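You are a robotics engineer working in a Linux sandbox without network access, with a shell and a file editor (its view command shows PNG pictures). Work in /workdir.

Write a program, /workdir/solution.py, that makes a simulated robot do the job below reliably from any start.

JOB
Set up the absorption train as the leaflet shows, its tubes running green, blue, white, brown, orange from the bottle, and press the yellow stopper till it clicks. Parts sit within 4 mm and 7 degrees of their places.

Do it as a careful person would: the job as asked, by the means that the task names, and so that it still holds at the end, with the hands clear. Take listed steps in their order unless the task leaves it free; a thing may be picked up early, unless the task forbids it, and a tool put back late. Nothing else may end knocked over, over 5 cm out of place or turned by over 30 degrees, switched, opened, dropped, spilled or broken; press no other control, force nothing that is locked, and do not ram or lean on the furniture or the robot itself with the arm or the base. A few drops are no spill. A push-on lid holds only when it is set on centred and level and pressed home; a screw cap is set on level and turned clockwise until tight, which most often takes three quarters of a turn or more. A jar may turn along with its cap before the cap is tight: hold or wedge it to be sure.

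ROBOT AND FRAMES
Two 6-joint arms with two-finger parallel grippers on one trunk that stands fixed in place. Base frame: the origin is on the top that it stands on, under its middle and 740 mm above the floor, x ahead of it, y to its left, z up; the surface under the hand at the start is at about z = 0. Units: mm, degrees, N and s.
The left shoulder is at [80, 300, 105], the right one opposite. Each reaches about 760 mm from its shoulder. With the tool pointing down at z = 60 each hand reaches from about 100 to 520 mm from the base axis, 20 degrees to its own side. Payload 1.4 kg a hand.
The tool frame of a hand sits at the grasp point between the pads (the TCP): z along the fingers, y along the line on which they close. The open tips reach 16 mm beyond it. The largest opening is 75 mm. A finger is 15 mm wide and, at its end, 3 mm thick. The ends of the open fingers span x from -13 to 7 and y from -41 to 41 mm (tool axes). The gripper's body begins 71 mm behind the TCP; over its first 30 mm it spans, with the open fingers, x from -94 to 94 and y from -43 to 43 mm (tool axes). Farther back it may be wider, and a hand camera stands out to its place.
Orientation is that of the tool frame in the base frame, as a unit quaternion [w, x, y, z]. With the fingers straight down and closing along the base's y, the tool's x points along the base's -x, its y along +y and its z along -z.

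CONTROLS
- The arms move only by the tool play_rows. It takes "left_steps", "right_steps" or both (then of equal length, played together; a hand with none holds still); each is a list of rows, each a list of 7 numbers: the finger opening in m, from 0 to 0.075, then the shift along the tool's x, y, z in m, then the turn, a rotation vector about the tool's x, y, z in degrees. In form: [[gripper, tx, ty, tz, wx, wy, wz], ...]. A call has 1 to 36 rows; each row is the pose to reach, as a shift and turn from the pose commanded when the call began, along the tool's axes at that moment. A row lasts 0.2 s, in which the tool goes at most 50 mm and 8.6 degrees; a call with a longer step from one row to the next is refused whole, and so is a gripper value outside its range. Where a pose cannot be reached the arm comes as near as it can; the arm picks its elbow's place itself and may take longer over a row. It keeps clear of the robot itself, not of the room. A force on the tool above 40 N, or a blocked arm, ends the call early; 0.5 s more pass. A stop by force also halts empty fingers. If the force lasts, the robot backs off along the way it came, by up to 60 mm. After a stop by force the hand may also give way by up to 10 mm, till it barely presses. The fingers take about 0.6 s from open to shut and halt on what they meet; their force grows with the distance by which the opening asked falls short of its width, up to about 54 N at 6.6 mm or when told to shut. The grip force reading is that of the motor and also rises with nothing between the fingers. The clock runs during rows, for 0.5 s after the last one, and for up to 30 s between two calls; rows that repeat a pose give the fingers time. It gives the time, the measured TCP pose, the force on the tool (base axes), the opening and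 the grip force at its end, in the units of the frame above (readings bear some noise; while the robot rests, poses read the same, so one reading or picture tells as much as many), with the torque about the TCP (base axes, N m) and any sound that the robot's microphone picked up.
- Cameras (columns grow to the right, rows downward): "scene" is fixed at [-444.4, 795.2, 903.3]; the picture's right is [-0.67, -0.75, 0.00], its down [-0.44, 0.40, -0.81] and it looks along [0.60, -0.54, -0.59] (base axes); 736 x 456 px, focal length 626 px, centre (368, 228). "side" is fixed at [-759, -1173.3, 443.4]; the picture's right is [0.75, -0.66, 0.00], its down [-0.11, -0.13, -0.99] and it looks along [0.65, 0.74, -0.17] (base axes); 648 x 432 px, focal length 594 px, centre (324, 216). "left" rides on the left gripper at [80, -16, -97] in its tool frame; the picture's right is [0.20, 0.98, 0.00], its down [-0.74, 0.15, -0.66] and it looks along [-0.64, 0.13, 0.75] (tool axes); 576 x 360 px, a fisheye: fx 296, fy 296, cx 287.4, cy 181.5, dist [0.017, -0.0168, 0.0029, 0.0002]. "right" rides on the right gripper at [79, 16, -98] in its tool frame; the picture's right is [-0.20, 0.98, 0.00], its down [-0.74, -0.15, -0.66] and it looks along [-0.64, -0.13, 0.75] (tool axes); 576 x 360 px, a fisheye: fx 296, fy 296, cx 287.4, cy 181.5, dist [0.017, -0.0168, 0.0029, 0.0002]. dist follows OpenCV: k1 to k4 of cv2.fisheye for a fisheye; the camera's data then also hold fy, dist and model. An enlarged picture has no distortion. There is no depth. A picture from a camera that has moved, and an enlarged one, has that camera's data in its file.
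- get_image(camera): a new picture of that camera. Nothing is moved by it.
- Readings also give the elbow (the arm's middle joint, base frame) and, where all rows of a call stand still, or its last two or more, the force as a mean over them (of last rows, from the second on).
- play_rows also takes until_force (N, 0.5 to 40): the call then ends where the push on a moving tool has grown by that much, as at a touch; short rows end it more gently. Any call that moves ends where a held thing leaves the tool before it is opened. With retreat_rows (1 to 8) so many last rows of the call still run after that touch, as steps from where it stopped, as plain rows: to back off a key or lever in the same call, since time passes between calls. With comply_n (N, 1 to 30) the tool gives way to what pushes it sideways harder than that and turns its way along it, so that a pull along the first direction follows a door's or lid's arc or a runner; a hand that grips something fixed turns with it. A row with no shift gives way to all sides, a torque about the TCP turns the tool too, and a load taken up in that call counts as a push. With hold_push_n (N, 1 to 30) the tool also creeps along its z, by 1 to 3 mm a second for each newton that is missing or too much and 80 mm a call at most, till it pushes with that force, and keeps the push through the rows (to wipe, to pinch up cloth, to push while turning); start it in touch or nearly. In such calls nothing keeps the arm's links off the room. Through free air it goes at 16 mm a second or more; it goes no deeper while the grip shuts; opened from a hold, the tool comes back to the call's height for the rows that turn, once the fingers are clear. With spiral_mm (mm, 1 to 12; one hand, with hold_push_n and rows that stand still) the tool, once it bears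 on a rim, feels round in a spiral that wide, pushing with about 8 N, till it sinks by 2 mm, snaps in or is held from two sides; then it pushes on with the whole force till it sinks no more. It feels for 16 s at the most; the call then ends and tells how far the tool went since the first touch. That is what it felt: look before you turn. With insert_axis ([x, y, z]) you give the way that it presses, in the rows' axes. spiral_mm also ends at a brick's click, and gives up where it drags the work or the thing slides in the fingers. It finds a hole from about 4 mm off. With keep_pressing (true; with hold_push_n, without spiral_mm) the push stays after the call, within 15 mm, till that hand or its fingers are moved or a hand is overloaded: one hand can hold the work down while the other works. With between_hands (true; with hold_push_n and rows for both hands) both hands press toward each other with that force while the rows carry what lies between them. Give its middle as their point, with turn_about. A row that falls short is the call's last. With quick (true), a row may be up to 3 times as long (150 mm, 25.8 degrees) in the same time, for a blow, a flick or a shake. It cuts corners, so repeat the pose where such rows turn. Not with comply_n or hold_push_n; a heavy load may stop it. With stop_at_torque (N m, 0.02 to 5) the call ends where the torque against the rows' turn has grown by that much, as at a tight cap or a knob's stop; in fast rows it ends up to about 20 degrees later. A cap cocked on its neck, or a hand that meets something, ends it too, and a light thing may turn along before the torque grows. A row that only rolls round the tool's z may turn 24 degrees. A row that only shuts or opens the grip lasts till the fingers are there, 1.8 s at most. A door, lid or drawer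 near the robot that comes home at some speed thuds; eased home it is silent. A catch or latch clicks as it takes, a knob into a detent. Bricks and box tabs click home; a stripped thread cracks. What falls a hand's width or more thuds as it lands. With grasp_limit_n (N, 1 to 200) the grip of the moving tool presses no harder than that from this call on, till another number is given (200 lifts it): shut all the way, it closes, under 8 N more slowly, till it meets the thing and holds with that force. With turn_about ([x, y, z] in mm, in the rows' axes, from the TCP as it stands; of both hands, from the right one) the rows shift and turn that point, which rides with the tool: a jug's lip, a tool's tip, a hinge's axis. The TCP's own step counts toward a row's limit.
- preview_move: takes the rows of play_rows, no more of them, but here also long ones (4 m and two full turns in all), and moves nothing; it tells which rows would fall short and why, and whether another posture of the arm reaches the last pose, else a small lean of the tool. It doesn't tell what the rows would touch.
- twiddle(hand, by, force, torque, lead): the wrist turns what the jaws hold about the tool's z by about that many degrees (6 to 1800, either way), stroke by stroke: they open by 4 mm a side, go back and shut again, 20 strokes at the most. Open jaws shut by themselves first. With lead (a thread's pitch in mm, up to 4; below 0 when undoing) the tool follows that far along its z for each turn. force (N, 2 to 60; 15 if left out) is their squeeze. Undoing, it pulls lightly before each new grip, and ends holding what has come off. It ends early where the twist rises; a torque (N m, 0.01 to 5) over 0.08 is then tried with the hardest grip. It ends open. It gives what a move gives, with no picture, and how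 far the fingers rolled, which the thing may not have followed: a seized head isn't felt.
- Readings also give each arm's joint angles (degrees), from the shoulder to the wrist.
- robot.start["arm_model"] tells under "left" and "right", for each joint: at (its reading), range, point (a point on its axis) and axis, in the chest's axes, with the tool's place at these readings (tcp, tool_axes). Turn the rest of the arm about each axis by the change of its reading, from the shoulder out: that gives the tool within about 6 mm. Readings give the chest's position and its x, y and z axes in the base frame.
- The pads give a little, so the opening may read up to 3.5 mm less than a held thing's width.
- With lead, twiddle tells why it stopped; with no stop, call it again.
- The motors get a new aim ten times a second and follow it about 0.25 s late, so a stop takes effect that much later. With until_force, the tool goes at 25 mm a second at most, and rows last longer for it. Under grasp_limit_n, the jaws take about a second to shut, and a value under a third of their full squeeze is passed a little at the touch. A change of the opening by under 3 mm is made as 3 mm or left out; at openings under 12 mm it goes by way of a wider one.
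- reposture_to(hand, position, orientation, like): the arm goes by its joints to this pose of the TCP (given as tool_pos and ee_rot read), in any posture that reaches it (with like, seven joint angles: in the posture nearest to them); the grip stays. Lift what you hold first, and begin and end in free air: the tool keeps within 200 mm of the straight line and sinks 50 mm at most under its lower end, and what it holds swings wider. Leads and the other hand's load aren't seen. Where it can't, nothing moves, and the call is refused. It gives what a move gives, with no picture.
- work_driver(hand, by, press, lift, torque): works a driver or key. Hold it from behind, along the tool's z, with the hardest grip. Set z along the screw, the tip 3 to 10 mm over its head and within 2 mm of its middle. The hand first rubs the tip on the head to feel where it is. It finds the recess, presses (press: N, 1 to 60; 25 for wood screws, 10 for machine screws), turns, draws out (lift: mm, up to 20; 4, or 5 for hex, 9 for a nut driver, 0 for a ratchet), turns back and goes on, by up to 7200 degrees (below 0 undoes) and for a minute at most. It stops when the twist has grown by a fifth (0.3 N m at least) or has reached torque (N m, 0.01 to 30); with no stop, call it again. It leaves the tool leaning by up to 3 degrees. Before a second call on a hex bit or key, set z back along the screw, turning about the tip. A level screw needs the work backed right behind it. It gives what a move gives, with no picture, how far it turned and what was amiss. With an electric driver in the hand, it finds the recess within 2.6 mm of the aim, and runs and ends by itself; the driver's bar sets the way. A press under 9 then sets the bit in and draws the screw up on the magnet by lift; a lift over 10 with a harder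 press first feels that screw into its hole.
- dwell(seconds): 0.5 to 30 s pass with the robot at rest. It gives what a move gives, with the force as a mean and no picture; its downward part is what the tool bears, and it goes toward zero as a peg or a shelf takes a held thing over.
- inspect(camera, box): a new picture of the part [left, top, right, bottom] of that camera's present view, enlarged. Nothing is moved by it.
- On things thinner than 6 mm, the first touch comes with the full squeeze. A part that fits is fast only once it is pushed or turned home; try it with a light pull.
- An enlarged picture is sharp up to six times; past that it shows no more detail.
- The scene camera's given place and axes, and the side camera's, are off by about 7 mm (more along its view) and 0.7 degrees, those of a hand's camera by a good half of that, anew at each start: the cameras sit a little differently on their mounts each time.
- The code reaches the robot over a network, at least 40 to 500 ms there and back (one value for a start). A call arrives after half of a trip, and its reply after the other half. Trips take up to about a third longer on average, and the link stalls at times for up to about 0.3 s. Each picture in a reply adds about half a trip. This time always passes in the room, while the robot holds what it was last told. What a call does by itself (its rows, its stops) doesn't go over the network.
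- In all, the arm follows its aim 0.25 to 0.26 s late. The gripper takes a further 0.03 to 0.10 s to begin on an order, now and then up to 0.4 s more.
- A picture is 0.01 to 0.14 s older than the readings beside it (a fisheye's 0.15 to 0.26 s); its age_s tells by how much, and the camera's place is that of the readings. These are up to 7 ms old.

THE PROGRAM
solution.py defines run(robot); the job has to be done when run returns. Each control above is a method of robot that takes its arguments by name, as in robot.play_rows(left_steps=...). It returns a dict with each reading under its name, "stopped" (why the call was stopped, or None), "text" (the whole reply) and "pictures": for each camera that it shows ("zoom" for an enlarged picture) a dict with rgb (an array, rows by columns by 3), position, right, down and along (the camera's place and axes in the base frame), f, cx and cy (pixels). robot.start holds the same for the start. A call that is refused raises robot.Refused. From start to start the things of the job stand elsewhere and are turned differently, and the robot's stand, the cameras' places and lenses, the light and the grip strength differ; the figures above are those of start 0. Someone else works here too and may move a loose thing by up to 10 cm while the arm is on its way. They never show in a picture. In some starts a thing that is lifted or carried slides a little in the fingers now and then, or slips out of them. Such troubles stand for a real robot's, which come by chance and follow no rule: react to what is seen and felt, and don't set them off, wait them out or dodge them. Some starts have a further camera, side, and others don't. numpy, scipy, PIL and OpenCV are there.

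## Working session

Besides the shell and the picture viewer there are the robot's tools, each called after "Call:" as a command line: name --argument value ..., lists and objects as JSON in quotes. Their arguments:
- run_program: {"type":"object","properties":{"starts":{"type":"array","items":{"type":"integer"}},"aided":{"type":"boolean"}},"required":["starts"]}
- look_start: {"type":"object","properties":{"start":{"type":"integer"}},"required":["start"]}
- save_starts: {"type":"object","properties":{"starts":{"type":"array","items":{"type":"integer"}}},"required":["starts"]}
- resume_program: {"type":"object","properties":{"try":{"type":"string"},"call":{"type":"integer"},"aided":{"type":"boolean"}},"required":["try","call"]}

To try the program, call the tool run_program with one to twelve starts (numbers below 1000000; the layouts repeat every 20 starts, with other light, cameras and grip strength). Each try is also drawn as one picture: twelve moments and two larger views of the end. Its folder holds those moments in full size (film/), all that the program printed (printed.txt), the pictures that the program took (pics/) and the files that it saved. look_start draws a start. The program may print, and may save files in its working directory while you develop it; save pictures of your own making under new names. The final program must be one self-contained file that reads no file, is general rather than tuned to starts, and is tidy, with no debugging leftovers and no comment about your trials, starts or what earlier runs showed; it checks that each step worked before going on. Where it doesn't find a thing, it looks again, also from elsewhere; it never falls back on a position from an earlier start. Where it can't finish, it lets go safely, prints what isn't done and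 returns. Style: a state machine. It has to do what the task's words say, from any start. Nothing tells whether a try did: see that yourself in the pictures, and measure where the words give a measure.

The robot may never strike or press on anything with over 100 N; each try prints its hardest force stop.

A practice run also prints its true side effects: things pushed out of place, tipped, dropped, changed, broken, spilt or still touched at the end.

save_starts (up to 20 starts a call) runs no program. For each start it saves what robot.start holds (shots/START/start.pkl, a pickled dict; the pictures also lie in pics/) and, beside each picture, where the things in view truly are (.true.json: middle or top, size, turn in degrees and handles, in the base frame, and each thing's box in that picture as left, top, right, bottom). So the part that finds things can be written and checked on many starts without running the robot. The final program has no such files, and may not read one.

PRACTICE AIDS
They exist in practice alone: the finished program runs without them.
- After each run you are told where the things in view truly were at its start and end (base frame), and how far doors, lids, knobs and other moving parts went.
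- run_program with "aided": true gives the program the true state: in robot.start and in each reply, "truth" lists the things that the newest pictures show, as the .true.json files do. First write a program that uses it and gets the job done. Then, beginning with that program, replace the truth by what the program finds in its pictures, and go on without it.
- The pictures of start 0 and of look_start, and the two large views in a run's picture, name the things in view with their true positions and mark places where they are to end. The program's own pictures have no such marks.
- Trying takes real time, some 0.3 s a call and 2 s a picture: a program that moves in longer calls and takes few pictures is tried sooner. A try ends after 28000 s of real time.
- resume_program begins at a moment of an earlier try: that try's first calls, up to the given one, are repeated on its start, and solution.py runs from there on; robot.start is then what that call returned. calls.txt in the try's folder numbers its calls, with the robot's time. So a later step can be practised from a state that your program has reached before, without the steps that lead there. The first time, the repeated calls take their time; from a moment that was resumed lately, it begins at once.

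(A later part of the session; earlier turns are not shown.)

```bash
cd /workdir && cat src/g_motion.py && cat src/f_planning.py
```

```text
# --------------------------------------------------------- moving and looking

class Hands:
    """Moves the arms to true poses and takes pictures into the world model."""

    def __init__(self, robot):
        self.robot = robot
        self.left, self.right = Arm(robot.start, "left"), Arm(robot.start, "right")
        self.world = World([self.left, self.right])
        self.heard = ""

    def play(self, arm, commands, **options):
        """Command the poses row by row.  Gives whether the arm got through them."""
        for first in range(0, len(commands), 36):
            part = np.array(commands[first:first + 36])
            steps = log(inv(arm.command) @ part) / (1000, 1000, 1000, 1, 1, 1)
            rows = np.c_[np.full(len(part), arm.opening / 1000), steps].tolist()
            reply = self.robot.play_rows(**{arm.name + "_steps": rows}, **options)
            arm.take(reply)
            self.world.arm_moved(arm)
            self.heard = reply.get("heard", "")
            if reply["stopped"] or any("out of reach" in key for key in reply):
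                arm.command = arm.read
                return False
            arm.command = part[-1]
        return True

    def set_opening(self, arm, opening, **options):
        arm.opening = opening
        self.play(arm, [arm.command] * 3, **options)

    def rest(self, arm):
        """Wait till the arm has stopped swinging."""
        for _ in range(4):
            before = arm.read
            self.play(arm, [arm.command])
            if norm(difference(before, arm.read)[:3]) < 1:
                return

    def travel(self, arm, goal):
        """Go to the goal by a clear way."""
        points = [arm.hull(max(arm.width, arm.opening))]
        points += [apply(thing.local, thing.shape.skin) for thing in self.world.things if thing.parent is arm]
        ways = (find_way(arm, goal, Space(self.world), np.vstack(points)[::2], margin) for margin in (22, 16, 11))
        way = next(filter(None, ways), None)
        if way is None:
            raise Trouble(f"no clear way for the {arm.name} arm")
        commands = [arm.command]
        for corner in arm.readings_for(np.array(way))[0]:
            commands += list(between(commands[-1], displaced(corner, arm.lead), 32, 7, ease=2))
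        if self.play(arm, commands[1:] + commands[-1:]):
            arm.learn_lead()
        elif norm(difference(arm.place(), goal)[:3]) > 10:
            raise Trouble(f"the {arm.name} arm was stopped on its way")

    def guide(self, arm, goals, stride=8, **options):
        """Command the tool straight from goal to goal.  What it meets holds it back, as on a spring."""
        commands = [arm.command]
        for read in arm.readings_for(np.array(goals))[0]:
            commands += list(between(commands[-1], displaced(read, arm.lead), stride, 3))
        return self.play(arm, commands[1:], **options)

    def glide(self, arm, goal):
        """Go straight to the goal through free air."""
        if self.guide(arm, between(arm.place(), goal, 14, 2.5, ease=2), 20):
            arm.learn_lead()

    def settle(self, arm, goal, tip=np.eye(4), within=1.0):
        """Work the joints' friction out, till the point tip on the tool is where the goal puts it."""
        for _ in range(5):
            miss = difference(arm.place() @ tip, goal @ tip)
            if norm(miss[:3]) < within and norm(miss[3:]) < within:
                return
            self.glide(arm, goal)

    def press(self, arm):
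        """Bear straight down, harder and harder, till something snaps home.  Gives whether it did."""
        start, trim = arm.read, np.zeros(6)
        angles = arm.chain.solve(start[None])[0]
        for force in range(6, HARDEST_PRESS + 1, 2):
            command = arm.chain.forward(arm.chain.bearing(angles, force) + trim)[0][0]
            through = self.play(arm, list(between(arm.command, command, 10, 3)) + [command])
            snapped = "snap" in self.heard or "click" in self.heard
            if snapped or not through:
                break
            upright = displaced(start, np.r_[0, 0, arm.read[2, 3] - start[2, 3], 0, 0, 0])
            solved = arm.chain.solve(np.array([upright, arm.read]))[0]
            trim += 0.6 * (solved[0] - solved[1])
        self.play(arm, between(arm.command, shift(z=-5) @ start, 10, 3))
        return snapped

    def picture(self, arm, focus=None):
        """A picture of the hand's camera, enlarged round the points focus (base frame) if they allow it."""
        self.rest(arm)
        if focus is not None:
            pixels = arm.fisheye.pixels(apply(inv(arm.place() @ arm.eye()), focus)).clip(0, arm.fisheye.size)
            side = int(np.clip(np.ptp(pixels, axis=0).max() + 40, 150, arm.fisheye.size[1] - 2))
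            corner = ((pixels.min(0) + pixels.max(0) - side) / 2).clip(1, arm.fisheye.size - side - 1).astype(int)
            box = [*corner.tolist(), *(corner + side).tolist()]
            return Shot(self.robot.inspect(camera=arm.name, box=box)["pictures"]["zoom"])
        return Shot(self.robot.get_image(camera=arm.name)["pictures"][arm.name])

    def look(self, arm, things, focus=None):
        """Take a picture and fit the things to it.  Gives the picture and those things that showed."""
        shot = self.picture(arm, focus)
        return shot, [thing for thing in things if self.world.locate(arm, shot, thing)]

    def sight_fingers(self, arm, shot):
        """Find the camera's place on the hand from the fingertips."""
        arm.fingers.shape = Fingers(arm.width)
        return self.world.locate(arm, shot, arm.fingers, least=0.6)


# ----------------------------------------------------------------- planning

HOVER = 30.0            # height over a grasp from which the hand comes down, and to which it withdraws
HARDEST_PRESS = 32
ENTRY = 15.0            # height over a seat's mouth to which a part is carried


class Trouble(Exception):
    """A step didn't work out."""


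class Space:
    """The free space over the bench."""

    AMPLE = 22.0

    def __init__(self, world, ignored=None):
        standing = [thing for thing in world.things if thing is not ignored and thing.parent not in world.arms]
        self.tree = cKDTree(np.vstack([TRUNK_SKIN] + [thing.skin() for thing in standing]))
        self.floor = world.unknown_below

    def clearance(self, tools, points):
        """For each tool pose, how far the points that ride with the tool keep from everything."""
        placed = apply(tools, points)
        distance = self.tree.query(placed, distance_upper_bound=self.AMPLE)[0]
        return np.minimum(np.minimum(distance, placed[..., 2] - self.floor).min(-1), self.AMPLE)


def scattered(arm, start, goal, count):
    """Poses above and around the joints' way, some of them leaning outward, which lets the arm reach higher."""
    first, last = arm.chain.solve(np.array([start, goal]))[0]
    places = arm.chain.forward(first + RANDOM.uniform(-0.3, 1.3, (count, 1)).clip(0, 1) * (last - first))[0]
    scatter = RANDOM.choice((0, 0.4, 1, 1), (count, 1))
    shifts = np.c_[RANDOM.uniform((-130, -80), (130, 80), (count, 2)) * scatter, 150 * RANDOM.random(count) ** 1.5]
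    leans = unit(np.cross(places[:, :3, 3] - arm.chain.foot, UP)) * RANDOM.uniform(-10, 25, (count, 1)).clip(0)
    steps = np.c_[shifts, leans] * np.linspace(0.45, 1.15, count)[:, None]
    return [displaced(place, step) for place, step in zip(places, steps)]


def find_way(arm, goal, space, points, margin):
    """The corners of a clear way that the arm can go, or None.  Two trees of ways grow till they meet."""
    ends = np.array([arm.place(), goal])
    tight = np.minimum(space.clearance(ends, points), 8)

    def free(poses):
        distances = norm(poses[:, None, :3, 3] - ends[:, :3, 3], axis=2)
        need = np.minimum((tight + 0.2 * distances).min(1), margin) - 2.5
        good = arm.readings_for(poses)[1] > 0.3
        good[good] = space.clearance(poses[good], points) > need[good]
        return good

    def linked(a, b):
        path = between(a, b, 11, 5)
        return norm(difference(a, b)[3:]) < 150 and free(path[::4]).all() and free(path).all()

    def nearest(tree, place):
        return min(tree, key=lambda branch: norm(branch[-1][:3, 3] - place[:3, 3]))

    if linked(*ends):
        return [goal]
    trees = [[ends[0]]], [[goal]]
    aims = np.array(scattered(arm, *ends, 700))
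    for aim in aims[free(aims)]:
        branches = [nearest(tree, aim) for tree in trees]
        links = [linked(branch[-1], aim) for branch in branches]
        if all(links):
            way, corners = [ends[0]], branches[0][1:] + [aim] + branches[1][::-1]
            while corners:
                farthest = next((k for k in range(len(corners) - 1, 0, -1) if linked(way[-1], corners[k])), 0)
                way, corners = way + [corners[farthest]], corners[farthest + 1:]
            return way[1:]
        for tree, branch, link in zip(trees, branches, links):
            tree += [branch + [aim]] * int(link)
    return None


def viewpoints(arm, points, space, earlier):
    """Tool poses that show the points beyond the fingertips, unlike the earlier eyes did.  The best come first."""
    spot, hull = points.mean(0), arm.hull(WIDE_OPEN)
    low, high = (arm.chain.limits + (8, -8)).T

    def costs(tools):
        eyes = tools @ arm.eye()
        pixels = arm.fisheye.pixels(apply(inv(eyes), points))
        shown = arm.fisheye.inside(pixels, 8) & (pixels[..., 1] < 0.56 * arm.fisheye.size[1])
        sides = eyes[:, :3, 3] - spot
        total = 25 * (1 - shown.mean(1)) + 0.015 * norm(pixels.mean(1) - arm.fisheye.middle * (1, 0.6), axis=1)
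        total += 0.025 * np.abs(norm(sides, axis=1) - 220) + 0.15 * np.abs(angle(sides, UP) - 45)
        total += 0.025 * norm(log(inv(arm.place()) @ tools)[:, 3:], axis=1)
        total += np.maximum(0, angle(tools[:, :3, 2], -UP) - 55) + np.maximum(0, space.floor + 50 - tools[:, 2, 3])
        total += np.maximum(0, 170 - norm(tools[:, :2, 3] - arm.chain.foot[:2], axis=1))
        return total + sum(0.25 * np.maximum(0, 40 - angle(sides, eye - spot)) for eye in earlier[-3:])

    angles = RANDOM.uniform(low, high, (8000, 6))
    angles = angles[np.argsort(costs(arm.chain.forward(angles)[0]))[:60]]
    for stride in (15, 10, 7, 5):
        tried = (angles[:, None] + stride * RANDOM.normal(size=(60, 30, 6)) * (np.arange(30) > 0)[:, None])
        tried = tried.clip(low, high)
        angles = tried[np.arange(60), costs(arm.chain.forward(np.vstack(tried))[0]).reshape(60, 30).argmin(1)]
    tools = arm.chain.forward(angles)[0]
    tools = tools[np.argsort(costs(tools))]
    return tools[(arm.readings_for(tools)[1] > 2) & (space.clearance(tools, hull) > 15)]


class Grip:
    """A way to hold a part: the point held, its width, the spot on the pads, and the hand's directions."""

    def __init__(self, point, width, pad, azimuths, tilts, cost=0.0):
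        self.point, self.width, self.opening = np.array(point, float), width, min(width + 16, WIDE_OPEN)
        options = list(itertools.product(azimuths, tilts))
        self.tools = np.array([shift(*point) @ pointing(*option) @ shift(*-np.array(pad)) for option in options])
        self.costs = np.array([cost + 0.1 * tilt for _, tilt in options])


AROUND = np.arange(0, 360, 7.5)
SOCKET_GRIPS = [Grip((0, side * NECK, HEIGHT - 7), 21, (0, 0, 4), AROUND[:24] + half, range(25, 56, 5), 3 * far)
                for side in (-1, 1) for half in (0, 180) for far in [(side > 0) == (half == 0)]]
GRIPS = {
    TUBE: SOCKET_GRIPS,
    BOTTLE: SOCKET_GRIPS + [Grip((0, 0, 86), 40, (0, 0, 0), (90, 270), np.arange(0, 41, 2.5), -12),
                            Grip((0, 0, 86), 62, (0, 0, 0), (0, 180), np.arange(0, 41, 2.5), -6)],
    BRIDGE: [Grip((0, 0, 44), 13, (-3, 0, 2), (0, 180), np.arange(35, 61, 2.5))],
    GUARD: [Grip((0, 0, 62), 18, (0, 0, 4), AROUND, range(30, 71, 5))],
    FUNNEL: [Grip((0, 0, 70), 34, (0, 0, 2), AROUND, range(30, 66, 5))],
    STOPPER: [Grip((0, 0, 27), 16, (1, 0, 11), AROUND, np.arange(30, 66, 2.5))],
}


def raised(place, heights):
    return np.array([shift(z=height) @ place for height in heights])


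def hidden_share(arm, world, tool, points):
    """The share of the points (base frame) that the arm's camera can't see from this tool pose."""
    back = inv(tool @ arm.eye())
    screens = [(back @ thing.place(), [piece for piece in thing.shape.pieces if piece.hides]) for thing in world.things]
    points = apply(back, points)
    return 1 - (world.unhidden(points, screens) & arm.fisheye.inside(arm.fisheye.pixels(points))).mean()


class Grasp:
    """An arm, a grip, the tool's pose in the part's frame, and the part's turn on its seat."""

    def __init__(self, arm, grip, tool, flip, cost):
        self.arm, self.grip, self.tool, self.flip, self.cost = arm, grip, tool, flip, cost


def give(arm, reads):
    """How far the command must run ahead of the tool for the hardest press; endless if the joints don't allow it."""
    angles = arm.chain.bearing(arm.chain.solve(reads)[0], HARDEST_PRESS)
    distance = norm((arm.chain.forward(angles)[0] - reads)[:, :3, 3], axis=1)
    return np.where(arm.chain.room(angles) > 0, distance, np.inf)


def choose_grasp(world, part, lift, seat, usual, pressing=False):
    """The best grasp that is in reach and clear at both ends and keeps the seat in view, or None."""
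    space, options = Space(world, part), []
    for arm, grip, half_turns in itertools.product(world.arms, GRIPS[part.shape], (0, 1)[:1 + (part.shape is BRIDGE)]):
        flip = turn(z=180 * half_turns)
        stations = raised(part.place(), (0, HOVER, lift))
        if not pressing:
            stations = np.vstack([stations, raised(seat.place() @ flip, (0, HOVER, seat.depth + ENTRY))])
        tools = stations @ grip.tools[:, None]
        outward = (tools[:, :, :2, 2] * unit(tools[:, :, :2, 3] - arm.chain.foot[:2])).sum(-1)
        near = np.flatnonzero(outward.min(1) > -0.3)
        if len(near):
            reads, rooms = arm.readings_for(tools[near].reshape(-1, 4, 4))
            rooms = rooms.reshape(len(near), -1).min(1)
            costs = grip.costs[near] + 0.6 * np.maximum(0, 9 - rooms) + 4 * half_turns + 2 * (arm is not usual)
            if pressing:
                costs += 0.1 * give(arm, reads[::len(stations)])
            options += [(Grasp(arm, grip, grip.tools[i], flip, cost), tools[i])
                        for i, room, cost in zip(near, rooms, costs) if room > 1.5 and cost < np.inf]
    best = None
    for grasp, tools in sorted(options, key=lambda option: option[0].cost):
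        if best and grasp.cost > best.cost:
            break
        clearance = space.clearance(tools, grasp.arm.hull(grasp.grip.opening)).min()
        if clearance > 3.5:
            grasp.cost += 0.8 * max(0, 11 - clearance)
            grasp.cost += 0 if pressing else 10 * hidden_share(grasp.arm, world, tools[-1], seat.rims())
            best = grasp if best is None or grasp.cost < best.cost else best
    return best
```

```bash
cd /workdir && cat src/e_world.py && cat src/d_arm.py
```

```text
# -------------------------------------------------------------- world model

PICTURE_DOUBT = np.array([0.12, 0.12, 0.35, 0.2, 0.2, 0.1])     # of one fit, in camera axes
FOUND = 0.42                                                    # share of a model's edges that must show
SLIDE = np.array([8, 0, 8, 0, 8, 0])                            # what a part may do between the pads, in tool axes


class Thing:
    """Something with a shape, posed in the frame of its parent: a holder, a hand or the table (None)."""

    def __init__(self, name, shape, parent, local):
        self.name, self.shape, self.parent, self.local = name, shape, parent, local

    def place(self):
        return self.local if self.parent is None else self.parent.place() @ self.local

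    def skin(self):
        return apply(self.place(), self.shape.skin)

    def nudge(self, step):
        self.local = self.local @ exp(step)

    def lineage(self):
        return [self] + (self.parent.lineage() if isinstance(self.parent, Thing) else [self.parent] * bool(self.parent))


class World:
    """The arms and the things, with one covariance over all their errors."""

    def __init__(self, arms):
        self.arms, self.things, self.slots = arms, [], {}
        self.doubt = np.zeros((0, 0))
        self.unknown_below = 135.0
        for arm in arms:
            arm.fingers = Thing("fingers", None, arm, np.eye(4))
            self.reset(arm, arm.DOUBT)
            self.reset(arm.fingers, np.zeros(6))

    def reset(self, owner, sigmas):
        """Forget what is known of the owner's errors, down to these standard deviations."""
        if owner not in self.slots:
            self.slots[owner] = np.arange(len(sigmas)) + len(self.doubt)
            self.doubt = np.pad(self.doubt, (0, len(sigmas)))
        slots = self.slots[owner]
        self.doubt[slots], self.doubt[:, slots] = 0, 0
        self.loosen(owner, sigmas)

    def loosen(self, owner, sigmas, pivot=0.0):
        """Allow for a further change; a thing turns about the height pivot on its axis."""
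        spread = np.diag(np.array(sigmas, float))
        spread[0, 4], spread[1, 3] = -np.radians(sigmas[4]) * pivot, np.radians(sigmas[3]) * pivot
        self.doubt[np.ix_(self.slots[owner], self.slots[owner])] += spread @ spread.T

    def put(self, thing, parent, local, sigmas, pivot=0.0):
        thing.parent, thing.local = parent, local
        if thing not in self.things:
            self.things.append(thing)
        self.reset(thing, np.zeros(6))
        self.loosen(thing, sigmas, pivot)
        return thing

    def arm_moved(self, arm):
        """The unexplained rest of an arm's error fades as its posture changes."""
        kept = np.exp(-max(norm(arm.angles - arm.seen_at), 0.5) / 30)
        slots = self.slots[arm][arm.REST]
        arm.errors[arm.REST] *= kept
        self.doubt[slots] *= kept
        self.doubt[:, slots] *= kept
        self.doubt[slots, slots] += (1 - kept ** 2) * arm.DOUBT[arm.REST] ** 2
        arm.seen_at = arm.angles

    @staticmethod
    def view(arm, thing):
        """The thing in the frame of the arm's camera."""
        if thing.parent is arm:
            return inv(arm.eye()) @ thing.local
        return inv(arm.place() @ arm.eye()) @ thing.place()

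    def screens(self, arm, thing):
        """Every piece that may hide the thing from the arm's camera, each with its pose there."""
        solids = [(self.view(arm, other), other.shape.pieces) for other in self.things if other is not thing]
        solids.append((inv(arm.eye()), Fingers(arm.width + 1).pieces + HAND_BODY[:1]))
        return [(view, [piece for piece in pieces if piece.hides]) for view, pieces in solids]

    @staticmethod
    def unhidden(points, screens):
        """Which of the points (camera axes) have no piece before them."""
        shown, rays = np.ones(len(points), bool), unit(points)
        for view, pieces in screens:
            back = inv(view)
            local = apply(back, points)
            for piece in pieces:
                centre = view[:3, :3] @ piece.centre + view[:3, 3]
                near = shown & (centre @ centre - (rays @ centre) ** 2 < piece.radius ** 2)
                if near.any():
                    shown[near] = ~piece.blocks(back[:3, 3], local[near])
        return shown

    def edges(self, shot, thing, view, screens, anywhere=False):
        """The edge points of the thing, and of what it holds if asked anywhere, that show in this view."""
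        members = [other for other in self.things if other.parent is thing] if anywhere else []
        parts = [(np.eye(4), thing.shape)] + [(other.local, other.shape) for other in members]
        rows = []
        for local, shape in parts:
            found = shape.edges(inv(view @ local)[:3, 3], 5 / shot.focal)
            rows.append(np.c_[apply(local, found[:, :3]), rotate(local, found[:, 3:6]), found[:, 6:]])
        rows = np.vstack(rows)
        if screens is not None:
            rows = rows[shot.inside(shot.pixels(apply(view, rows[:, :3])))]
        own = [(view @ local, [piece for piece in shape.pieces if piece.hides]) for local, shape in parts]
        return rows[self.unhidden(apply(view, rows[:, :3]), own + (screens or []))]

    def dependence(self, arm, thing):
        """The errors on which the camera's view of the thing depends, and how much it does on each."""
        view, owners, slopes = self.view(arm, thing), list(dict.fromkeys([arm] + thing.lineage())), []
        for owner in owners:
            for step in 0.01 * np.eye(len(self.slots[owner])):
                owner.nudge(step)
                slopes.append(log(inv(view) @ self.view(arm, thing)) / 0.01)
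                owner.nudge(-step)
        return np.concatenate([self.slots[owner] for owner in owners]), np.transpose(slopes)

    def fit(self, arm, shot, thing, doubt, screens, anywhere):
        """The step that lays the thing on the picture, its covariance, and the share and number of edges found."""
        view, wider = self.view(arm, thing), block_diag(doubt, 1)
        pinched = thing.parent is arm and thing.shape in SOFT
        squash = inv(thing.local) @ np.diag([0, -0.02, 0, 0]) @ thing.local * pinched

        def views(steps):
            return view @ exp(steps[..., :6]) @ (np.eye(4) + (1.5 + steps[..., 6, None, None]) * squash)

        def edges_at(tried):
            return self.edges(shot, thing, tried, screens, anywhere)

        edges = self.edges(shot, thing, view, None if anywhere else screens, anywhere)
        fits = [shot.polish(views, wider, step, edges_at) for step in shot.search(views, wider, edges)]
        step, left, share, count = max(fits, key=lambda fit: fit[2] * fit[3] - 0.5 * fit[0] @ inv(wider) @ fit[0])
        likely = count >= 14 and step[:6] @ inv(doubt) @ step[:6] < 60
        return step[:6], left[:6, :6], share * likely, count * likely

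    def locate(self, arm, shot, thing, anywhere=False, least=FOUND):
        """Fit the thing to the picture and take that in.  Gives the share of its edges that showed, or 0."""
        view, (slots, slopes) = self.view(arm, thing), self.dependence(arm, thing)
        screens = self.screens(arm, thing)[-1 if anywhere else 0:] if thing in self.things else []
        edges = self.edges(shot, thing, view, None if anywhere else screens, anywhere)
        if len(edges) < 12:
            return 0.0
        centre = shift(*apply(view, edges[:, :3]).mean(0))
        scale = np.r_[np.full(3, centre[2, 3] / 140), 1, 1, 1]
        bias = log(inv(view) @ centre @ exp(np.diag(PICTURE_DOUBT * scale)) @ inv(centre) @ view)
        doubt = slopes @ self.doubt[np.ix_(slots, slots)] @ slopes.T + bias.T @ bias
        step, left, share, count = self.fit(arm, shot, thing, doubt, screens, anywhere)
        if thing.parent is arm and thing in self.things and share < 0.8:
            slide = log(inv(thing.local) @ exp(0.01 * np.diag(SLIDE)) @ thing.local) / 0.01
            slid = self.fit(arm, shot, thing, doubt + slide.T @ slide, screens, anywhere)
            if slid[2] > max(share + 0.06, least) and slid[3] > count:
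                (step, left, share, count), doubt = slid, doubt + slide.T @ slide
                self.doubt[np.ix_(self.slots[thing], self.slots[thing])] += slide.T @ slide
        if share < least:
            return 0.0
        gain = self.doubt[:, slots] @ slopes.T @ inv(doubt)
        self.doubt = self.doubt - gain @ (doubt - left) @ gain.T
        expected = view @ exp(slopes @ gain[slots] @ step)
        for _ in range(2):
            for owner, own in self.slots.items():
                owner.nudge(gain[own] @ step)
            step = log(inv(self.view(arm, thing)) @ expected)
        return share

# --------------------------------------------------------------------- arms

JOINTS = [0, 1, 3, 4, 5, 6]
STIFFNESS = np.array([80, 80, 80, 10, 10, 10])      # N m per radian that a joint is held back
WIDE_OPEN = 75.0
BULGES = np.array([(80, 0, -97), (0, 0, -85), (0, 0, 0)])       # camera, body and fingers, in the tool's frame
BERTHS = np.array([72, 100, 90])                                # how far these keep from the arm's own upper arm


class Chain:
    """Kinematics of one arm, for many postures at once."""

    def __init__(self, start, side):
        model = start["arm_model"][side]
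        chest = pose(np.transpose(start["chest axes"]), start["chest position"])
        self.zero = np.array(model["at"])[JOINTS]
        self.limits = np.array(model["range"])[JOINTS] + np.outer([0, 0, 1, 0, 0, 0], (10, 0))
        self.points = apply(chest, np.array(model["point"])[JOINTS])
        self.axes = unit(rotate(chest, np.array(model["axis"])[JOINTS]))
        self.tool = chest @ pose(np.transpose(model["tool_axes"]), model["tcp"])
        self.foot = self.points[0] * (1, 1, 0)

    def forward(self, angles):
        """Tool poses, and the points and axes of the joints."""
        link, points, axes = np.tile(np.eye(4), (len(angles), 1, 1)), [], []
        for point, axis, turned in zip(self.points, self.axes, (angles - self.zero).T):
            points.append(link[:, :3, :3] @ point + link[:, :3, 3])
            axes.append(link[:, :3, :3] @ axis)
            joint = exp(np.outer(turned, np.r_[0, 0, 0, axis]))
            joint[:, :3, 3] = point - joint[:, :3, :3] @ point
            link = link @ joint
        return link @ self.tool, np.stack(points, 1), np.stack(axes, 1)

    def solve(self, goals):
        """Joint angles for the poses, and how many degrees they keep from the limits (below 0: out of reach)."""
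        wrist = goals[:, :3, 3] - 165 * goals[:, :3, 2]
        outward = heading((goals[:, :3, 3] + 3 * wrist - 4 * self.foot).T)
        roll = (outward - heading(goals[:, :3, 1].T) + 270) % 360 - 180
        sense = self.axes[0, 2]
        angles = np.tile([0.0, 20, 70, 55, 90, 0], (len(goals), 1))
        angles[:, 0], angles[:, 5] = sense * outward, sense * np.clip(roll, -110, 110)
        for _ in range(22):
            tools, points, axes = self.forward(angles)
            turned = Rotation.from_matrix(goals[:, :3, :3] @ tools[:, :3, :3].swapaxes(1, 2)).as_rotvec()
            error = np.c_[goals[:, :3, 3] - tools[:, :3, 3], 200 * turned]
            if np.abs(error).max() < 0.05:
                break
            slopes = np.concatenate([np.cross(axes, tools[:, None, :3, 3] - points), 200 * axes], axis=2)
            step = np.linalg.solve(slopes @ slopes.swapaxes(1, 2) + 30 * np.eye(6), slopes @ error[..., None])[..., 0]
            angles += np.degrees(step / np.maximum(1, np.abs(step).max(1, keepdims=True) / 0.35))
        return angles, np.where(norm(error, axis=1) < 1, self.room(angles), -30)

    def room(self, angles):
        """About how many degrees the joints keep from their limits, and from folding the hand onto the arm."""
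        tools, points, _ = self.forward(angles)
        spots, upper = apply(tools, BULGES) - points[:, 1:2], unit(points[:, 2:3] - points[:, 1:2])
        gaps = norm(spots - (spots * upper).sum(-1, keepdims=True).clip(0, 260) * upper, axis=2) - BERTHS
        return np.c_[angles - self.limits[:, 0], self.limits[:, 1] - angles, gaps / 2].min(1)

    def bearing(self, angles, force):
        """The joint angles to command for a tool that is held up at these angles to bear down with the force."""
        tools, points, axes = self.forward(angles)
        torques = np.cross(axes, tools[:, None, :3, 3] - points)[..., 2] * -force / 1000
        return angles + np.degrees(torques / STIFFNESS)

    def loads(self, angles):
        """Rough torques (N m) of the arm's own weight about its joints."""
        tools, points, axes = self.forward(angles)
        ends = np.concatenate([points[:, 1:], (tools[:, :3, 3] - 50 * tools[:, :3, 2])[:, None]], axis=1)
        middles, torques = (points + ends) / 2, np.zeros(angles.shape)
        for link, mass in enumerate((0, 1.3, 1.0, 0.4, 0.35, 0.6)):
            levers = middles[:, link, None] - points[:, :link + 1]
            torques[:, :link + 1] += (np.cross(levers, (0, 0, -0.0098 * mass)) * axes[:, :link + 1]).sum(-1)
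        return torques


class Arm:
    """An arm's readings, and the errors that lie between them and the truth."""

    BASE, OFFSET, SAG, MOUNT, REST = slice(0, 6), slice(6, 12), slice(12, 18), slice(18, 24), slice(24, 30)
    DOUBT = np.r_[6, 6, 6, 0.3, 0.3, 0.3, 1.5, 1.5, 1.5, 2.5, 2.5, 2.5, 0, 0.2, 0.2, 0.8, 0.8, 0,
                  4, 4, 4, 0.25, 0.25, 0.25, 0.8, 0.8, 0.8, 0.3, 0.3, 0.3]
    parent = None

    def __init__(self, start, side):
        self.name, self.chain = side, Chain(start, side)
        self.errors = np.zeros(len(self.DOUBT))
        self.take(start)
        self.fisheye = Shot(start["pictures"][side])
        self.lens, self.command = inv(self.read) @ self.fisheye.place, self.read
        self.opening, self.seen_at, self.lead = WIDE_OPEN, self.angles, np.zeros(6)

    def take(self, reply):
        w, x, y, z = reply[self.name + "_ee_rot"]
        self.read = pose(Rotation.from_quat([x, y, z, w]).as_matrix(), reply[self.name + "_tool_pos"])
        self.angles = np.array(reply[self.name + "_joint angles"])[JOINTS]
        self.width = reply[self.name + "_width"]
        self.force = np.array(reply[self.name + "_ft_force"])

    def learn_lead(self):
        """Note by how much the command has to lead the tool in free air."""
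        self.lead = self.lead + 0.65 * (difference(self.read, self.command) - self.lead)

    def truth(self, reads, angles):
        """Where the tool truly is at these readings."""
        bent = angles + self.errors[self.OFFSET] + self.errors[self.SAG] * self.chain.loads(angles)
        correction = self.chain.forward(bent)[0] @ inv(self.chain.forward(angles)[0])
        return exp(self.errors[self.BASE]) @ correction @ reads @ exp(self.errors[self.REST])

    def readings_for(self, goals):
        """The readings that put the tool truly at the goals, and the room left in the joints."""
        reads = inv(self.place() @ inv(self.read)) @ goals
        for _ in range(2):
            angles, room = self.chain.solve(reads)
            reads = reads @ inv(self.truth(reads, angles)) @ goals
        return reads, room

    def place(self):
        return self.truth(self.read[None], self.angles[None])[0]

    def eye(self):
        """The camera in the tool's frame."""
        return displaced(self.lens, self.errors[self.MOUNT])

    def nudge(self, step):
        self.errors = self.errors + step

    def hull(self, opening):
        """Points on the hand's surface, in the tool's frame."""
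        finger = FINGER_SKIN + (0, opening / 2, 0)
        return np.vstack([finger, finger * (1, -1, 1), BODY_SKIN, apply(self.eye(), CAMERA_SKIN)])
```

```bash
cd /workdir && cat src/a_geometry.py src/b_shapes.py src/c_vision.py
```

```text
"""Set up the absorption train as the leaflet shows.

The arms' readings are some millimetres and degrees off, so all fine work is
done by sight.  Edge models of the kit are fitted to the hand cameras'
pictures, and one Kalman filter holds the places of all things together with
the errors of both arms.  A state machine takes the parts one by one:
look, grasp, carry, align, insert, release, check.

Units are mm, degrees and N.  Poses are 4 x 4 matrices.
"""
import contextlib
import enum
import functools
import itertools

import cv2
import numpy as np
from numpy.linalg import inv, norm
from scipy.linalg import block_diag
from scipy.spatial import ConvexHull, cKDTree
from scipy.spatial.transform import Rotation

RANDOM = np.random.default_rng(0)
UP = np.array([0.0, 0.0, 1.0])


# ----------------------------------------------------------------- geometry

def pose(rotation, position):
    matrix = np.eye(4)
    matrix[:3, :3] = Rotation.from_matrix(rotation).as_matrix()
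    matrix[:3, 3] = position
    return matrix


def exp(steps):
    """Pose (or poses) from a shift and a rotation vector."""
    steps = np.asarray(steps, float)
    matrix = np.zeros(steps.shape[:-1] + (4, 4))
    matrix[..., :3, :3] = Rotation.from_rotvec(steps[..., 3:], degrees=True).as_matrix()
    matrix[..., :3, 3] = steps[..., :3]
    matrix[..., 3, 3] = 1
    return matrix


def log(matrix):
    turned = Rotation.from_matrix(matrix[..., :3, :3]).as_rotvec(degrees=True)
    return np.concatenate([matrix[..., :3, 3], turned], axis=-1)


def shift(x=0.0, y=0.0, z=0.0):
    return exp([x, y, z, 0, 0, 0])


def turn(x=0.0, y=0.0, z=0.0):
    return exp([0, 0, 0, x, y, z])


def rotate(matrix, vectors):
    return vectors @ np.swapaxes(matrix[..., :3, :3], -1, -2)


def apply(matrix, points):
    return rotate(matrix, points) + matrix[..., None, :3, 3]


def unit(vectors):
    return vectors / (norm(vectors, axis=-1, keepdims=True) + 1e-9)


def angle(a, b):
    return np.degrees(np.arccos(np.clip(unit(a) @ unit(b), -1, 1)))


def heading(vector):
    return np.degrees(np.arctan2(vector[1], vector[0]))


def difference(a, b):
    """Shift and turn, in base axes, that take the pose a to the pose b."""
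    return np.r_[b[:3, 3] - a[:3, 3], log(b @ inv(a))[3:]]


def displaced(matrix, step):
    """The pose moved by a shift and a turn in base axes."""
    return pose(exp(step)[:3, :3] @ matrix[:3, :3], matrix[:3, 3] + step[:3])


def between(a, b, stride, swing, ease=0):
    """Poses on the straight way from a to b, without a; ease more of them make the ends gentle."""
    step = log(inv(a) @ b)
    count = int(max(norm(step[:3]) / stride, norm(step[3:]) / swing)) + 1
    done = (np.arange(1, count + ease + 1)[:, None] - np.arange(ease + 1)).clip(0, count)
    return a @ exp(done.mean(1, keepdims=True) / count * step)


def pointing(azimuth, tilt):
    """The tool leaning from straight down toward an azimuth, its fingers closing level."""
    return turn(z=azimuth) @ turn(y=180 - tilt)


# ------------------------------------------------------- models of the things

# What grows across an edge toward its inner side, as weights of red, green and blue.
ANY = (0.0, 0.0, 0.0)
LIGHT = (0.58, 0.58, 0.58)
DARK = (-0.58, -0.58, -0.58)
RED = (0.8, -0.5, -0.3)

ROUND = 32
PITCH = 50.0            # from slot to slot in the rack, and from plug to plug on a bridge
NECK = 19.0             # from the middle of a tube or the bottle to either socket
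HEIGHT = 120.0          # of a tube and of the bottle
PLUG = 12.0             # how far a plug goes into a socket
RACK_FLOOR, RACK_TOP = 17.0, 81.0
RACK_LEDGE = 34.0       # height of the lower guide plate over the floor of the rack
TRAY_FLOOR, STAND_TOP, CUP_TOP = 4.0, 53.5, 17.0
STAND_SLOTS = [shift(46.0 * i, 0, TRAY_FLOOR) for i in range(-2, 3)]
BRIDGE_CUPS = [(58, -85), (58, -25), (-58, -85), (-58, -25), (-58, 35)]
GUARD_CUP, FUNNEL_CUP, STOPPER_CUP = (50, 95), (-50, 95), (58, 35)


def circle(radius, z, x=0.0, y=0.0):
    around = np.arange(ROUND) * 2 * np.pi / ROUND
    return np.c_[x + radius * np.cos(around), y + radius * np.sin(around), np.full(ROUND, z)]


def rectangle(length, width, z, x=0.0, y=0.0):
    corners = np.array([(-1, -1, 0), (1, -1, 0), (1, 1, 0), (-1, 1, 0)])
    return corners * (length / 2, width / 2, 0) + (x, y, z)


class Piece:
    """A convex solid.  With a cue its outline is an edge to look for, except between seam points."""

    def __init__(self, points, cue=None, seams=None, hides=True):
        self.points = np.asarray(points, float)
        self.cue, self.hides = cue, hides
        self.seams = np.zeros(len(self.points), int) if seams is None else seams
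        self.centre = (self.points.max(0) + self.points.min(0)) / 2
        self.radius = norm(self.points - self.centre, axis=1).max()
        self.planes = np.unique(ConvexHull(self.points).equations.round(3), axis=0)

    def outline(self, eye):
        """The outline seen from the eye, counter-clockwise, as starts and ends of segments."""
        along = unit(self.centre - eye)
        right = unit(np.cross(along, (0.013, 0.021, 1)))
        seen = (self.points - eye) @ np.c_[right, np.cross(right, along), along]
        if seen[:, 2].min() < 5:
            return np.zeros((0, 3)), np.zeros((0, 3))
        first = cv2.convexHull(np.float32(1000 * seen[:, :2] / seen[:, 2:]), returnPoints=False)[:, 0]
        second = np.roll(first, -1)
        real = (self.seams[first] == 0) | (self.seams[first] != self.seams[second])
        return self.points[first[real]], self.points[second[real]]

    def blocks(self, eye, points):
        """For each point, whether the piece lies between it and the eye."""
        height = self.planes[:, :3] @ eye + self.planes[:, 3] + 0.1
        rate = (points - eye) @ self.planes[:, :3].T
        crossing = -height / np.where(np.abs(rate) < 1e-9, 1e-9, rate)
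        enters = np.where(rate < 0, crossing, 0).max(1)
        leaves = np.where(rate >= 0, crossing, 1).min(1)
        return enters < np.minimum(leaves, 0.997)


def lathe(profile, cue=None, x=0.0, y=0.0, place=np.eye(4), seams=(), hides=True):
    """A convex turned solid from (height, radius) pairs; seams are rings that show no edge."""
    points = np.vstack([circle(radius, z, x, y) for z, radius in profile])
    marks = np.repeat([i + 1 if i in seams else 0 for i in range(len(profile))], ROUND)
    return Piece(apply(place, points), cue, marks, hides)


def block(length, width, low, high, cue=None, x=0.0, y=0.0, corner=0.0, bevel=0.0, hides=True):
    """A box with rounded upright corners and bevelled top and bottom."""
    layers = [(low, bevel), (low + 0.3 * bevel, 0.3 * bevel), (low + bevel, 0),
              (high - bevel, 0), (high - 0.3 * bevel, 0.3 * bevel), (high, bevel)]
    points = [circle(corner - inset, z, cx, cy)[::2] for z, inset in layers
              for cx, cy, _ in rectangle(length - 2 * corner, width - 2 * corner, 0, x, y)]
    points = np.unique(np.vstack(points).round(3), axis=0)
    return Piece(points[ConvexHull(points).vertices], cue, hides=hides)


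def cover(pieces, gap):
    """Points that cover the surfaces of the pieces, about a gap apart."""
    found = []
    for piece in pieces:
        for corners in piece.points[ConvexHull(piece.points).simplices]:
            n = int(1.5 * norm(corners - np.roll(corners, 1, 0), axis=1).max() / gap) + 1
            i, j = np.triu_indices(n + 1)
            found.append(np.c_[i, j - i, n - j] / n @ corners)
    found = np.vstack(found)
    found = found[np.argsort(-norm(found - found.mean(0), axis=1))]
    return found[np.unique(np.floor(found / gap) @ (1, 1e3, 1e6), return_index=True)[1]]


class Shape:
    """Convex pieces, and closed level lines (with their cues) that show from above."""

    def __init__(self, pieces, lines=()):
        self.pieces, self.lines = list(pieces), list(lines)

    def __add__(self, other):
        return Shape(self.pieces + other.pieces, self.lines + other.lines)

    def edges(self, eye, spacing):
        """Rows of point, direction and cue along the edges, an angle of spacing (rad) apart."""
        runs = [(*piece.outline(eye), piece.cue) for piece in self.pieces if piece.cue]
        runs += [(line, np.roll(line, -1, 0), cue) for line, cue in self.lines if eye[2] > line[0, 2] + 8]
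        rows = [np.zeros((0, 9))]
        for start, end, cue in runs:
            reach = np.r_[0, np.cumsum(norm(unit(end - eye) - unit(start - eye), axis=1))]
            marks = np.arange(spacing / 2, reach[-1], spacing)
            i = np.searchsorted(reach, marks) - 1
            share = (marks - reach[i]) / (reach[i + 1] - reach[i])
            step = end[i] - start[i]
            rows.append(np.c_[start[i] + share[:, None] * step, unit(step), np.tile(cue, (len(i), 1))])
        return np.vstack(rows)

    def skin(self):
        return cover(self.pieces, 5)


def socket(top, y=0.0):
    return Shape([lathe([(top - 14, 10.5), (top, 10.5)], ANY, y=y, seams=[1])],
                 [(circle(10.5, top, y=y), LIGHT), (circle(8.3, top, y=y), DARK)])


def plug(cue, x=0.0):
    return Shape([lathe([(0, 5.45), (3, 6.65), (PLUG, 6.65)], cue, x, seams=[2]),
                  lathe([(PLUG, 9.45), (21.15, 9.45), (22, 8.6)], cue, x)])


def tube_shape():
    limbs = [lathe([(27, 8), (106, 8)], ANY, y=y, seams=[0, 1]) for y in (-NECK, NECK)]
    bend = Piece([point for a in range(0, 181, 30)
                  for point in apply(shift(z=27) @ turn(x=-a), circle(8, 0, y=NECK)[::4])])
    return Shape(limbs + [bend]) + socket(HEIGHT, -NECK) + socket(HEIGHT, NECK)


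def bottle_shape():
    body = block(40.3, 62.4, 0, 86.5, ANY, corner=5.3, bevel=3.3, hides=False)
    filling = block(34, 56, 2.5, 18.6, LIGHT, corner=4, bevel=3)
    necks = [lathe([(92, 8.6), (106, 8.6)], ANY, y=y, seams=[0, 1], hides=False) for y in (-NECK, NECK)]
    return Shape([body, filling] + necks) + socket(HEIGHT, -NECK) + socket(HEIGHT, NECK)


def bridge_shape():
    sleeve = lathe([(-15, 6.45), (15, 6.45)], RED, place=shift(z=44.1) @ turn(y=90))
    legs = [Piece(np.vstack([circle(4, 34, x), circle(4, 40, x), circle(4, 48, 0.7 * x)]))
            for x in (-PITCH / 2, PITCH / 2)]
    legs += [lathe([(22, 4), (34, 4)], ANY, x, seams=[0, 1]) for x in (-PITCH / 2, PITCH / 2)]
    return Shape([sleeve] + legs) + plug(RED, -PITCH / 2) + plug(RED, PITCH / 2)


def funnel_shape():
    bulb = lathe([(40, 4), (62, 17), (78.7, 17), (88, 10.7)], ANY, seams=[0, 3])
    cock = lathe([(-13.3, 4.1), (13.3, 4.1)], ANY, place=shift(z=33) @ turn(y=90))
    return Shape([bulb, cock, lathe([(22, 4), (40, 4)])]) + plug(DARK) + socket(104)


def guard_shape():
    return Shape([lathe([(22, 5.6), (30, 8.8), (70, 8.8), (76, 4.1)], ANY, seams=[0]),
                  lathe([(76, 3.4), (88, 3.4)], ANY, seams=[0])]) + plug(DARK)


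def stopper_shape():
    return Shape([lathe([(22, 8), (30.2, 8), (31, 7.2)], ANY, seams=[0])]) + plug(ANY)


def rack_shape():
    holes = [rectangle(41.2, 63.4, RACK_TOP, -2.5 * PITCH)]
    holes += [rectangle(17, 55, RACK_TOP, (i - 1.5) * PITCH) for i in range(5)]
    return Shape([block(315.8, 79.8, RACK_FLOOR, RACK_TOP), block(324, 100, 0, 15, DARK, corner=2, bevel=1.5)],
                 [(hole, DARK) for hole in holes] + [(rectangle(315.8, 79.8, RACK_TOP), LIGHT)])


def stand_shape():
    holes = [(rectangle(18.3, 56.5, STAND_TOP, slot[0, 3]), ANY) for slot in STAND_SLOTS]
    return Shape([block(225, 80, TRAY_FLOOR, STAND_TOP),
                  block(250.4, 260.6, 0, 9, DARK, y=-50, corner=12, bevel=2, hides=False)],
                 holes + [(rectangle(225.4, 80.4, STAND_TOP), ANY)])


def tray_shape():
    spots = [(x + side * PITCH / 2, y) for x, y in BRIDGE_CUPS for side in (-1, 1)]
    spots += [GUARD_CUP, FUNNEL_CUP, STOPPER_CUP]
    cups = [lathe([(TRAY_FLOOR, 11), (CUP_TOP, 11)], DARK, x, y, seams=[1]) for x, y in spots]
    return Shape(cups + [block(250, 260, 0, 9, DARK, corner=12, bevel=2, hides=False)])


TUBE, BOTTLE, BRIDGE = tube_shape(), bottle_shape(), bridge_shape()
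FUNNEL, GUARD, STOPPER = funnel_shape(), guard_shape(), stopper_shape()
RACK, STAND, TRAY = rack_shape(), stand_shape(), tray_shape()
SOFT = (TUBE, BRIDGE)   # these are gripped by their rubber, and look a few per cent thinner while held

# A finger as (x, thickness, z) in tool axes, from its tip back.
FINGER = [[(6, 2.8, 15), (-6.1, 2.8, 15), (6.1, 6.3, -5), (-23, 6.3, -5)],
          [(6.1, 6.3, -5), (-23, 6.3, -5), (9, 24, -62), (-62, 10, -62)]]
HAND_BODY = [block(70, 96, -95, -71, x=-10), lathe([(-200, 33), (-92, 33)]), block(80, 70, -215, -135, x=-45)]


class Fingers(Shape):
    """A hand at a given opening.  The fingertips' edges tie its camera to the tool."""

    def __init__(self, opening):
        self.half = opening / 2
        super().__init__(Piece([(x, side * (self.half + y), z) for x, thick, z in part for y in (0, thick)])
                         for part in FINGER for side in (-1, 1))

    def edges(self, eye, spacing):
        corners = np.array([(6.1, 6.3, -5), (6, 2.8, 15), (6, 0, 15), (-6.1, 0, 15), (-31.7, 0.7, -15)])
        rows = []
        for side in (-1, 1):
            line = (corners + (0, self.half, 0)) * (1, side, 1)
            for start, end, count in zip(line, line[1:], (12, 3, 6, 16)):
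                points = start + (np.arange(count)[:, None] + 0.5) / count * (end - start)
                rows.append(np.c_[points, np.tile(np.r_[side * unit(end - start), DARK], (count, 1))])
        return np.vstack(rows)


FINGER_SKIN, BODY_SKIN = cover(Fingers(0).pieces[1::2], 5), cover(HAND_BODY, 14)
CAMERA_SKIN = cover([lathe([(-22, 14), (3, 14)])], 7)
TRUNK_SKIN = cover([lathe([(0, 50), (500, 35)])] + [lathe([(0, 50), (110, 50)], x=60, y=y) for y in (-300, 300)], 10)


# ------------------------------------------------------------------- vision

class Shot:
    """A picture with its camera, and the fitting of edge models to it."""

    def __init__(self, picture):
        self.rgb, self.focal = picture["rgb"], picture["f"]
        self.middle = np.array([picture["cx"], picture["cy"]]) - 0.5
        self.bend = picture["dist"] if picture.get("model") == "fisheye" else None
        self.place = pose(np.c_[picture["right"], picture["down"], picture["along"]], picture["position"])
        self.size = np.array(self.rgb.shape[1::-1])
        image = np.float32(self.rgb)
        self.image = image / (cv2.GaussianBlur(image.mean(2), (0, 0), 10)[..., None] + 30)
        self.sharp = cv2.GaussianBlur(self.image, (0, 0), 0.9)
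        grain = np.median(norm(self.sharp[:, 1:] - self.sharp[:, :-1], axis=2))
        self.faint = max(0.008, 1.3 * grain)
        self.slopes = {}

    def pixels(self, points):
        if self.bend is None:
            return points[..., :2] / np.maximum(points[..., 2:], 1) * self.focal + self.middle
        aside = np.hypot(points[..., :1], points[..., 1:2]) + 1e-6
        off_axis = np.minimum(np.arctan2(aside, points[..., 2:]), 1.5)
        square = off_axis * off_axis
        k1, k2, k3, k4 = map(float, self.bend)
        bent = off_axis * (1 + square * (k1 + square * (k2 + square * (k3 + square * k4))))
        return points[..., :2] * (bent * self.focal / aside) + self.middle

    def inside(self, pixels, margin=3):
        x, y = pixels[..., 0], pixels[..., 1]
        return (x > margin) & (y > margin) & (x < self.size[0] - 1 - margin) & (y < self.size[1] - 1 - margin)

    def project(self, view, edges):
        """Pixels of the edge points and their inward normals, for one view or many."""
        points = apply(view, edges[:, :3])
        pixels = self.pixels(points)
        along = unit(self.pixels(points + 0.3 * rotate(view, edges[:, 3:6])) - pixels)
        return pixels, along[..., ::-1] * (1, -1)

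    @staticmethod
    def response(change, cues):
        """How much a change of colour looks like the expected edge."""
        signed = np.einsum("...c,...c->...", change, cues)
        return np.where(cues.any(-1), signed, np.sqrt(np.einsum("...c,...c->...", change, change)))

    def score(self, views, edges, blur):
        """For each view, how well the edges lie on the picture's at this blur (0 to 1)."""
        if blur not in self.slopes:
            soft = cv2.GaussianBlur(self.image, (0, 0), blur)
            self.slopes[blur] = np.stack(np.gradient(soft, axis=(1, 0)), axis=2) * np.float32(blur ** 0.8)
        cues, scores = np.float32(edges[:, 6:]), []
        for part in np.array_split(views, len(views) * len(edges) // 100000 + 1):
            pixels, normals = self.project(part, edges)
            seen = self.inside(pixels)
            x, y = np.moveaxis(np.int32(pixels * seen[..., None] + 0.5), -1, 0)
            slope, normals = self.slopes[blur][y, x], np.float32(normals)
            across = slope[..., 0, :] * normals[..., :1] + slope[..., 1, :] * normals[..., 1:]
            along = slope[..., 0, :] * normals[..., 1:] - slope[..., 1, :] * normals[..., :1]
            clear = np.maximum(self.response(across, cues) - 1.5 * np.abs(self.response(along, cues)), 0)
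            scores.append((seen * clear / (clear + 2.5 * self.faint)).mean(1))
        return np.concatenate(scores)

    def edges_near(self, pixels, normals, cues, reach):
        """Offsets along each normal to the few strongest edges, and how clear these are (0 to 1)."""
        offsets = np.arange(-reach - 1, reach + 1.01, 0.5)
        grid = np.float32(pixels[:, None] + offsets[:, None] * normals[:, None])
        aside = np.float32(normals[:, None, ::-1] * (1, -1))
        profile = np.mean([cv2.remap(self.sharp, grid + np.float32(k) * aside, None, cv2.INTER_LINEAR,
                                     borderMode=cv2.BORDER_REPLICATE) for k in (-2, -1, 0, 1, 2)], axis=0)
        slope = self.response(profile[:, 2:] - profile[:, :-2], cues[:, None])
        before, here, after = slope[:, :-2], slope[:, 1:-1], slope[:, 2:]
        peaks = np.where((here >= before) & (here > after), np.maximum(here, 0), 0)
        fine = np.clip(0.25 * (before - after) / np.minimum(before - 2 * here + after, -1e-9), -0.25, 0.25)
        best = np.arange(len(pixels))[:, None], np.argsort(-peaks)[:, :2 + int(reach / 6)]
        clearness = np.clip(peaks[best] / self.faint - 0.7, 0, 1) * self.inside(pixels)[:, None]
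        return (offsets[2:-2] + fine)[best], clearness

    def sensitivity(self, views, step, edges):
        """How far each edge point moves along its normal with each part of the step."""
        pixels, normals = self.project(views(step), edges)
        moved = self.pixels(apply(views(step + 0.01 * np.eye(len(step))), edges[:, :3]))
        return pixels, normals, ((moved - pixels) * normals).sum(-1).T / 0.01

    def search(self, views, doubt, edges):
        """The likeliest few steps within the covariance doubt; views turns steps into the model's views."""
        edges = edges[::len(edges) // 110 + 1]
        _, _, slopes = self.sensitivity(views, np.zeros(len(doubt)), edges)
        grip = slopes.T @ slopes / len(edges)
        spreads = np.sqrt(np.abs(np.linalg.eigvals(grip @ doubt)))
        blurs = [blur for blur in (6.0, 3.0) if spreads.max() > 2.2 * blur] + [1.5]
        count = int(np.clip(60 * np.prod(1 + spreads / blurs[0]), 500, 50000))
        steps = 1.2 * RANDOM.normal(size=(count, len(doubt))) @ np.linalg.cholesky(doubt).T
        weight = inv(doubt)

        def merit(tried, blur):
            return self.score(views(tried), edges, blur) - 0.002 * ((tried @ weight) * tried).sum(1)

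        keep = 60 if count > 10000 else 14
        steps = steps[np.argsort(-merit(steps, blurs[0]))[:keep]]
        for blur in blurs:
            for stride in (0.8, 0.5, 0.3):
                spread = np.linalg.cholesky(inv(weight + grip / blur ** 2)) * stride
                tried = steps[:, None] + RANDOM.normal(size=(len(steps), 30, len(doubt))) @ spread.T
                tried[:, 0] = steps
                merits = merit(np.vstack(tried), blur).reshape(len(steps), -1)
                steps = tried[np.arange(len(steps)), merits.argmax(1)]
            steps = steps[np.argsort(-merits.max(1))[:max(8, len(steps) // 2)]]
        distinct = []
        for step in steps:
            if all((step - other) @ grip @ (step - other) > 4 for other in distinct):
                distinct.append(step)
        return distinct[:3]

    def agree(self, views, weight, step, edges, reach, starts):
        """The best of several robust fits, begun round the step, to the edges within reach (px)."""
        pixels, normals, slopes = self.sensitivity(views, step, edges)
        offsets, clearness = self.edges_near(pixels, normals, edges[:, 6:], reach)
        spread = np.linalg.cholesky(inv(weight + slopes.T @ slopes / len(edges) / (0.17 * reach) ** 2))
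        changes = RANDOM.normal(size=(starts, len(step))) @ spread.T * (np.arange(starts) > 0)[:, None]
        for width in np.geomspace(0.3 * reach, 0.7, 8):
            misses = offsets - (changes @ slopes.T)[..., None]
            trusts = clearness / (1 + (misses / width) ** 2) ** 2
            trusts *= 2 * (trusts == trusts.max(-1, keepdims=True))
            information = slopes.T * trusts.sum(-1)[:, None] @ slopes + weight
            pulls = (trusts * offsets).sum(-1) @ slopes - weight @ step
            changes = np.linalg.solve(information, pulls[..., None])[..., 0]
        steps, found = step + changes, (clearness * np.exp(-misses ** 2)).max(-1)
        best = np.argmax(found.sum(1) - 0.5 * ((steps @ weight) * steps).sum(1))
        return steps[best], inv(information[best]), found[best].mean(), found[best].sum()

    def polish(self, views, doubt, step, edges_at):
        """Fit closely.  Gives the step, its covariance, and the share and number of edge points found."""
        for reach, starts in ((self.focal ** 0.7 / 9, 40), (4, 8), (2.5, 1)):
            edges = edges_at(views(step))
            if len(edges) < 12:
                return step, doubt, 0.0, 0
            step, *quality = self.agree(views, inv(doubt), step, edges, reach, starts)
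        return step, *quality

    def colours(self, points):
        """The colours at those of the points (camera axes) that are in the picture."""
        pixels = self.pixels(points)
        x, y = np.int32(pixels[self.inside(pixels)] + 0.5).T
        return self.rgb[y, x]
```

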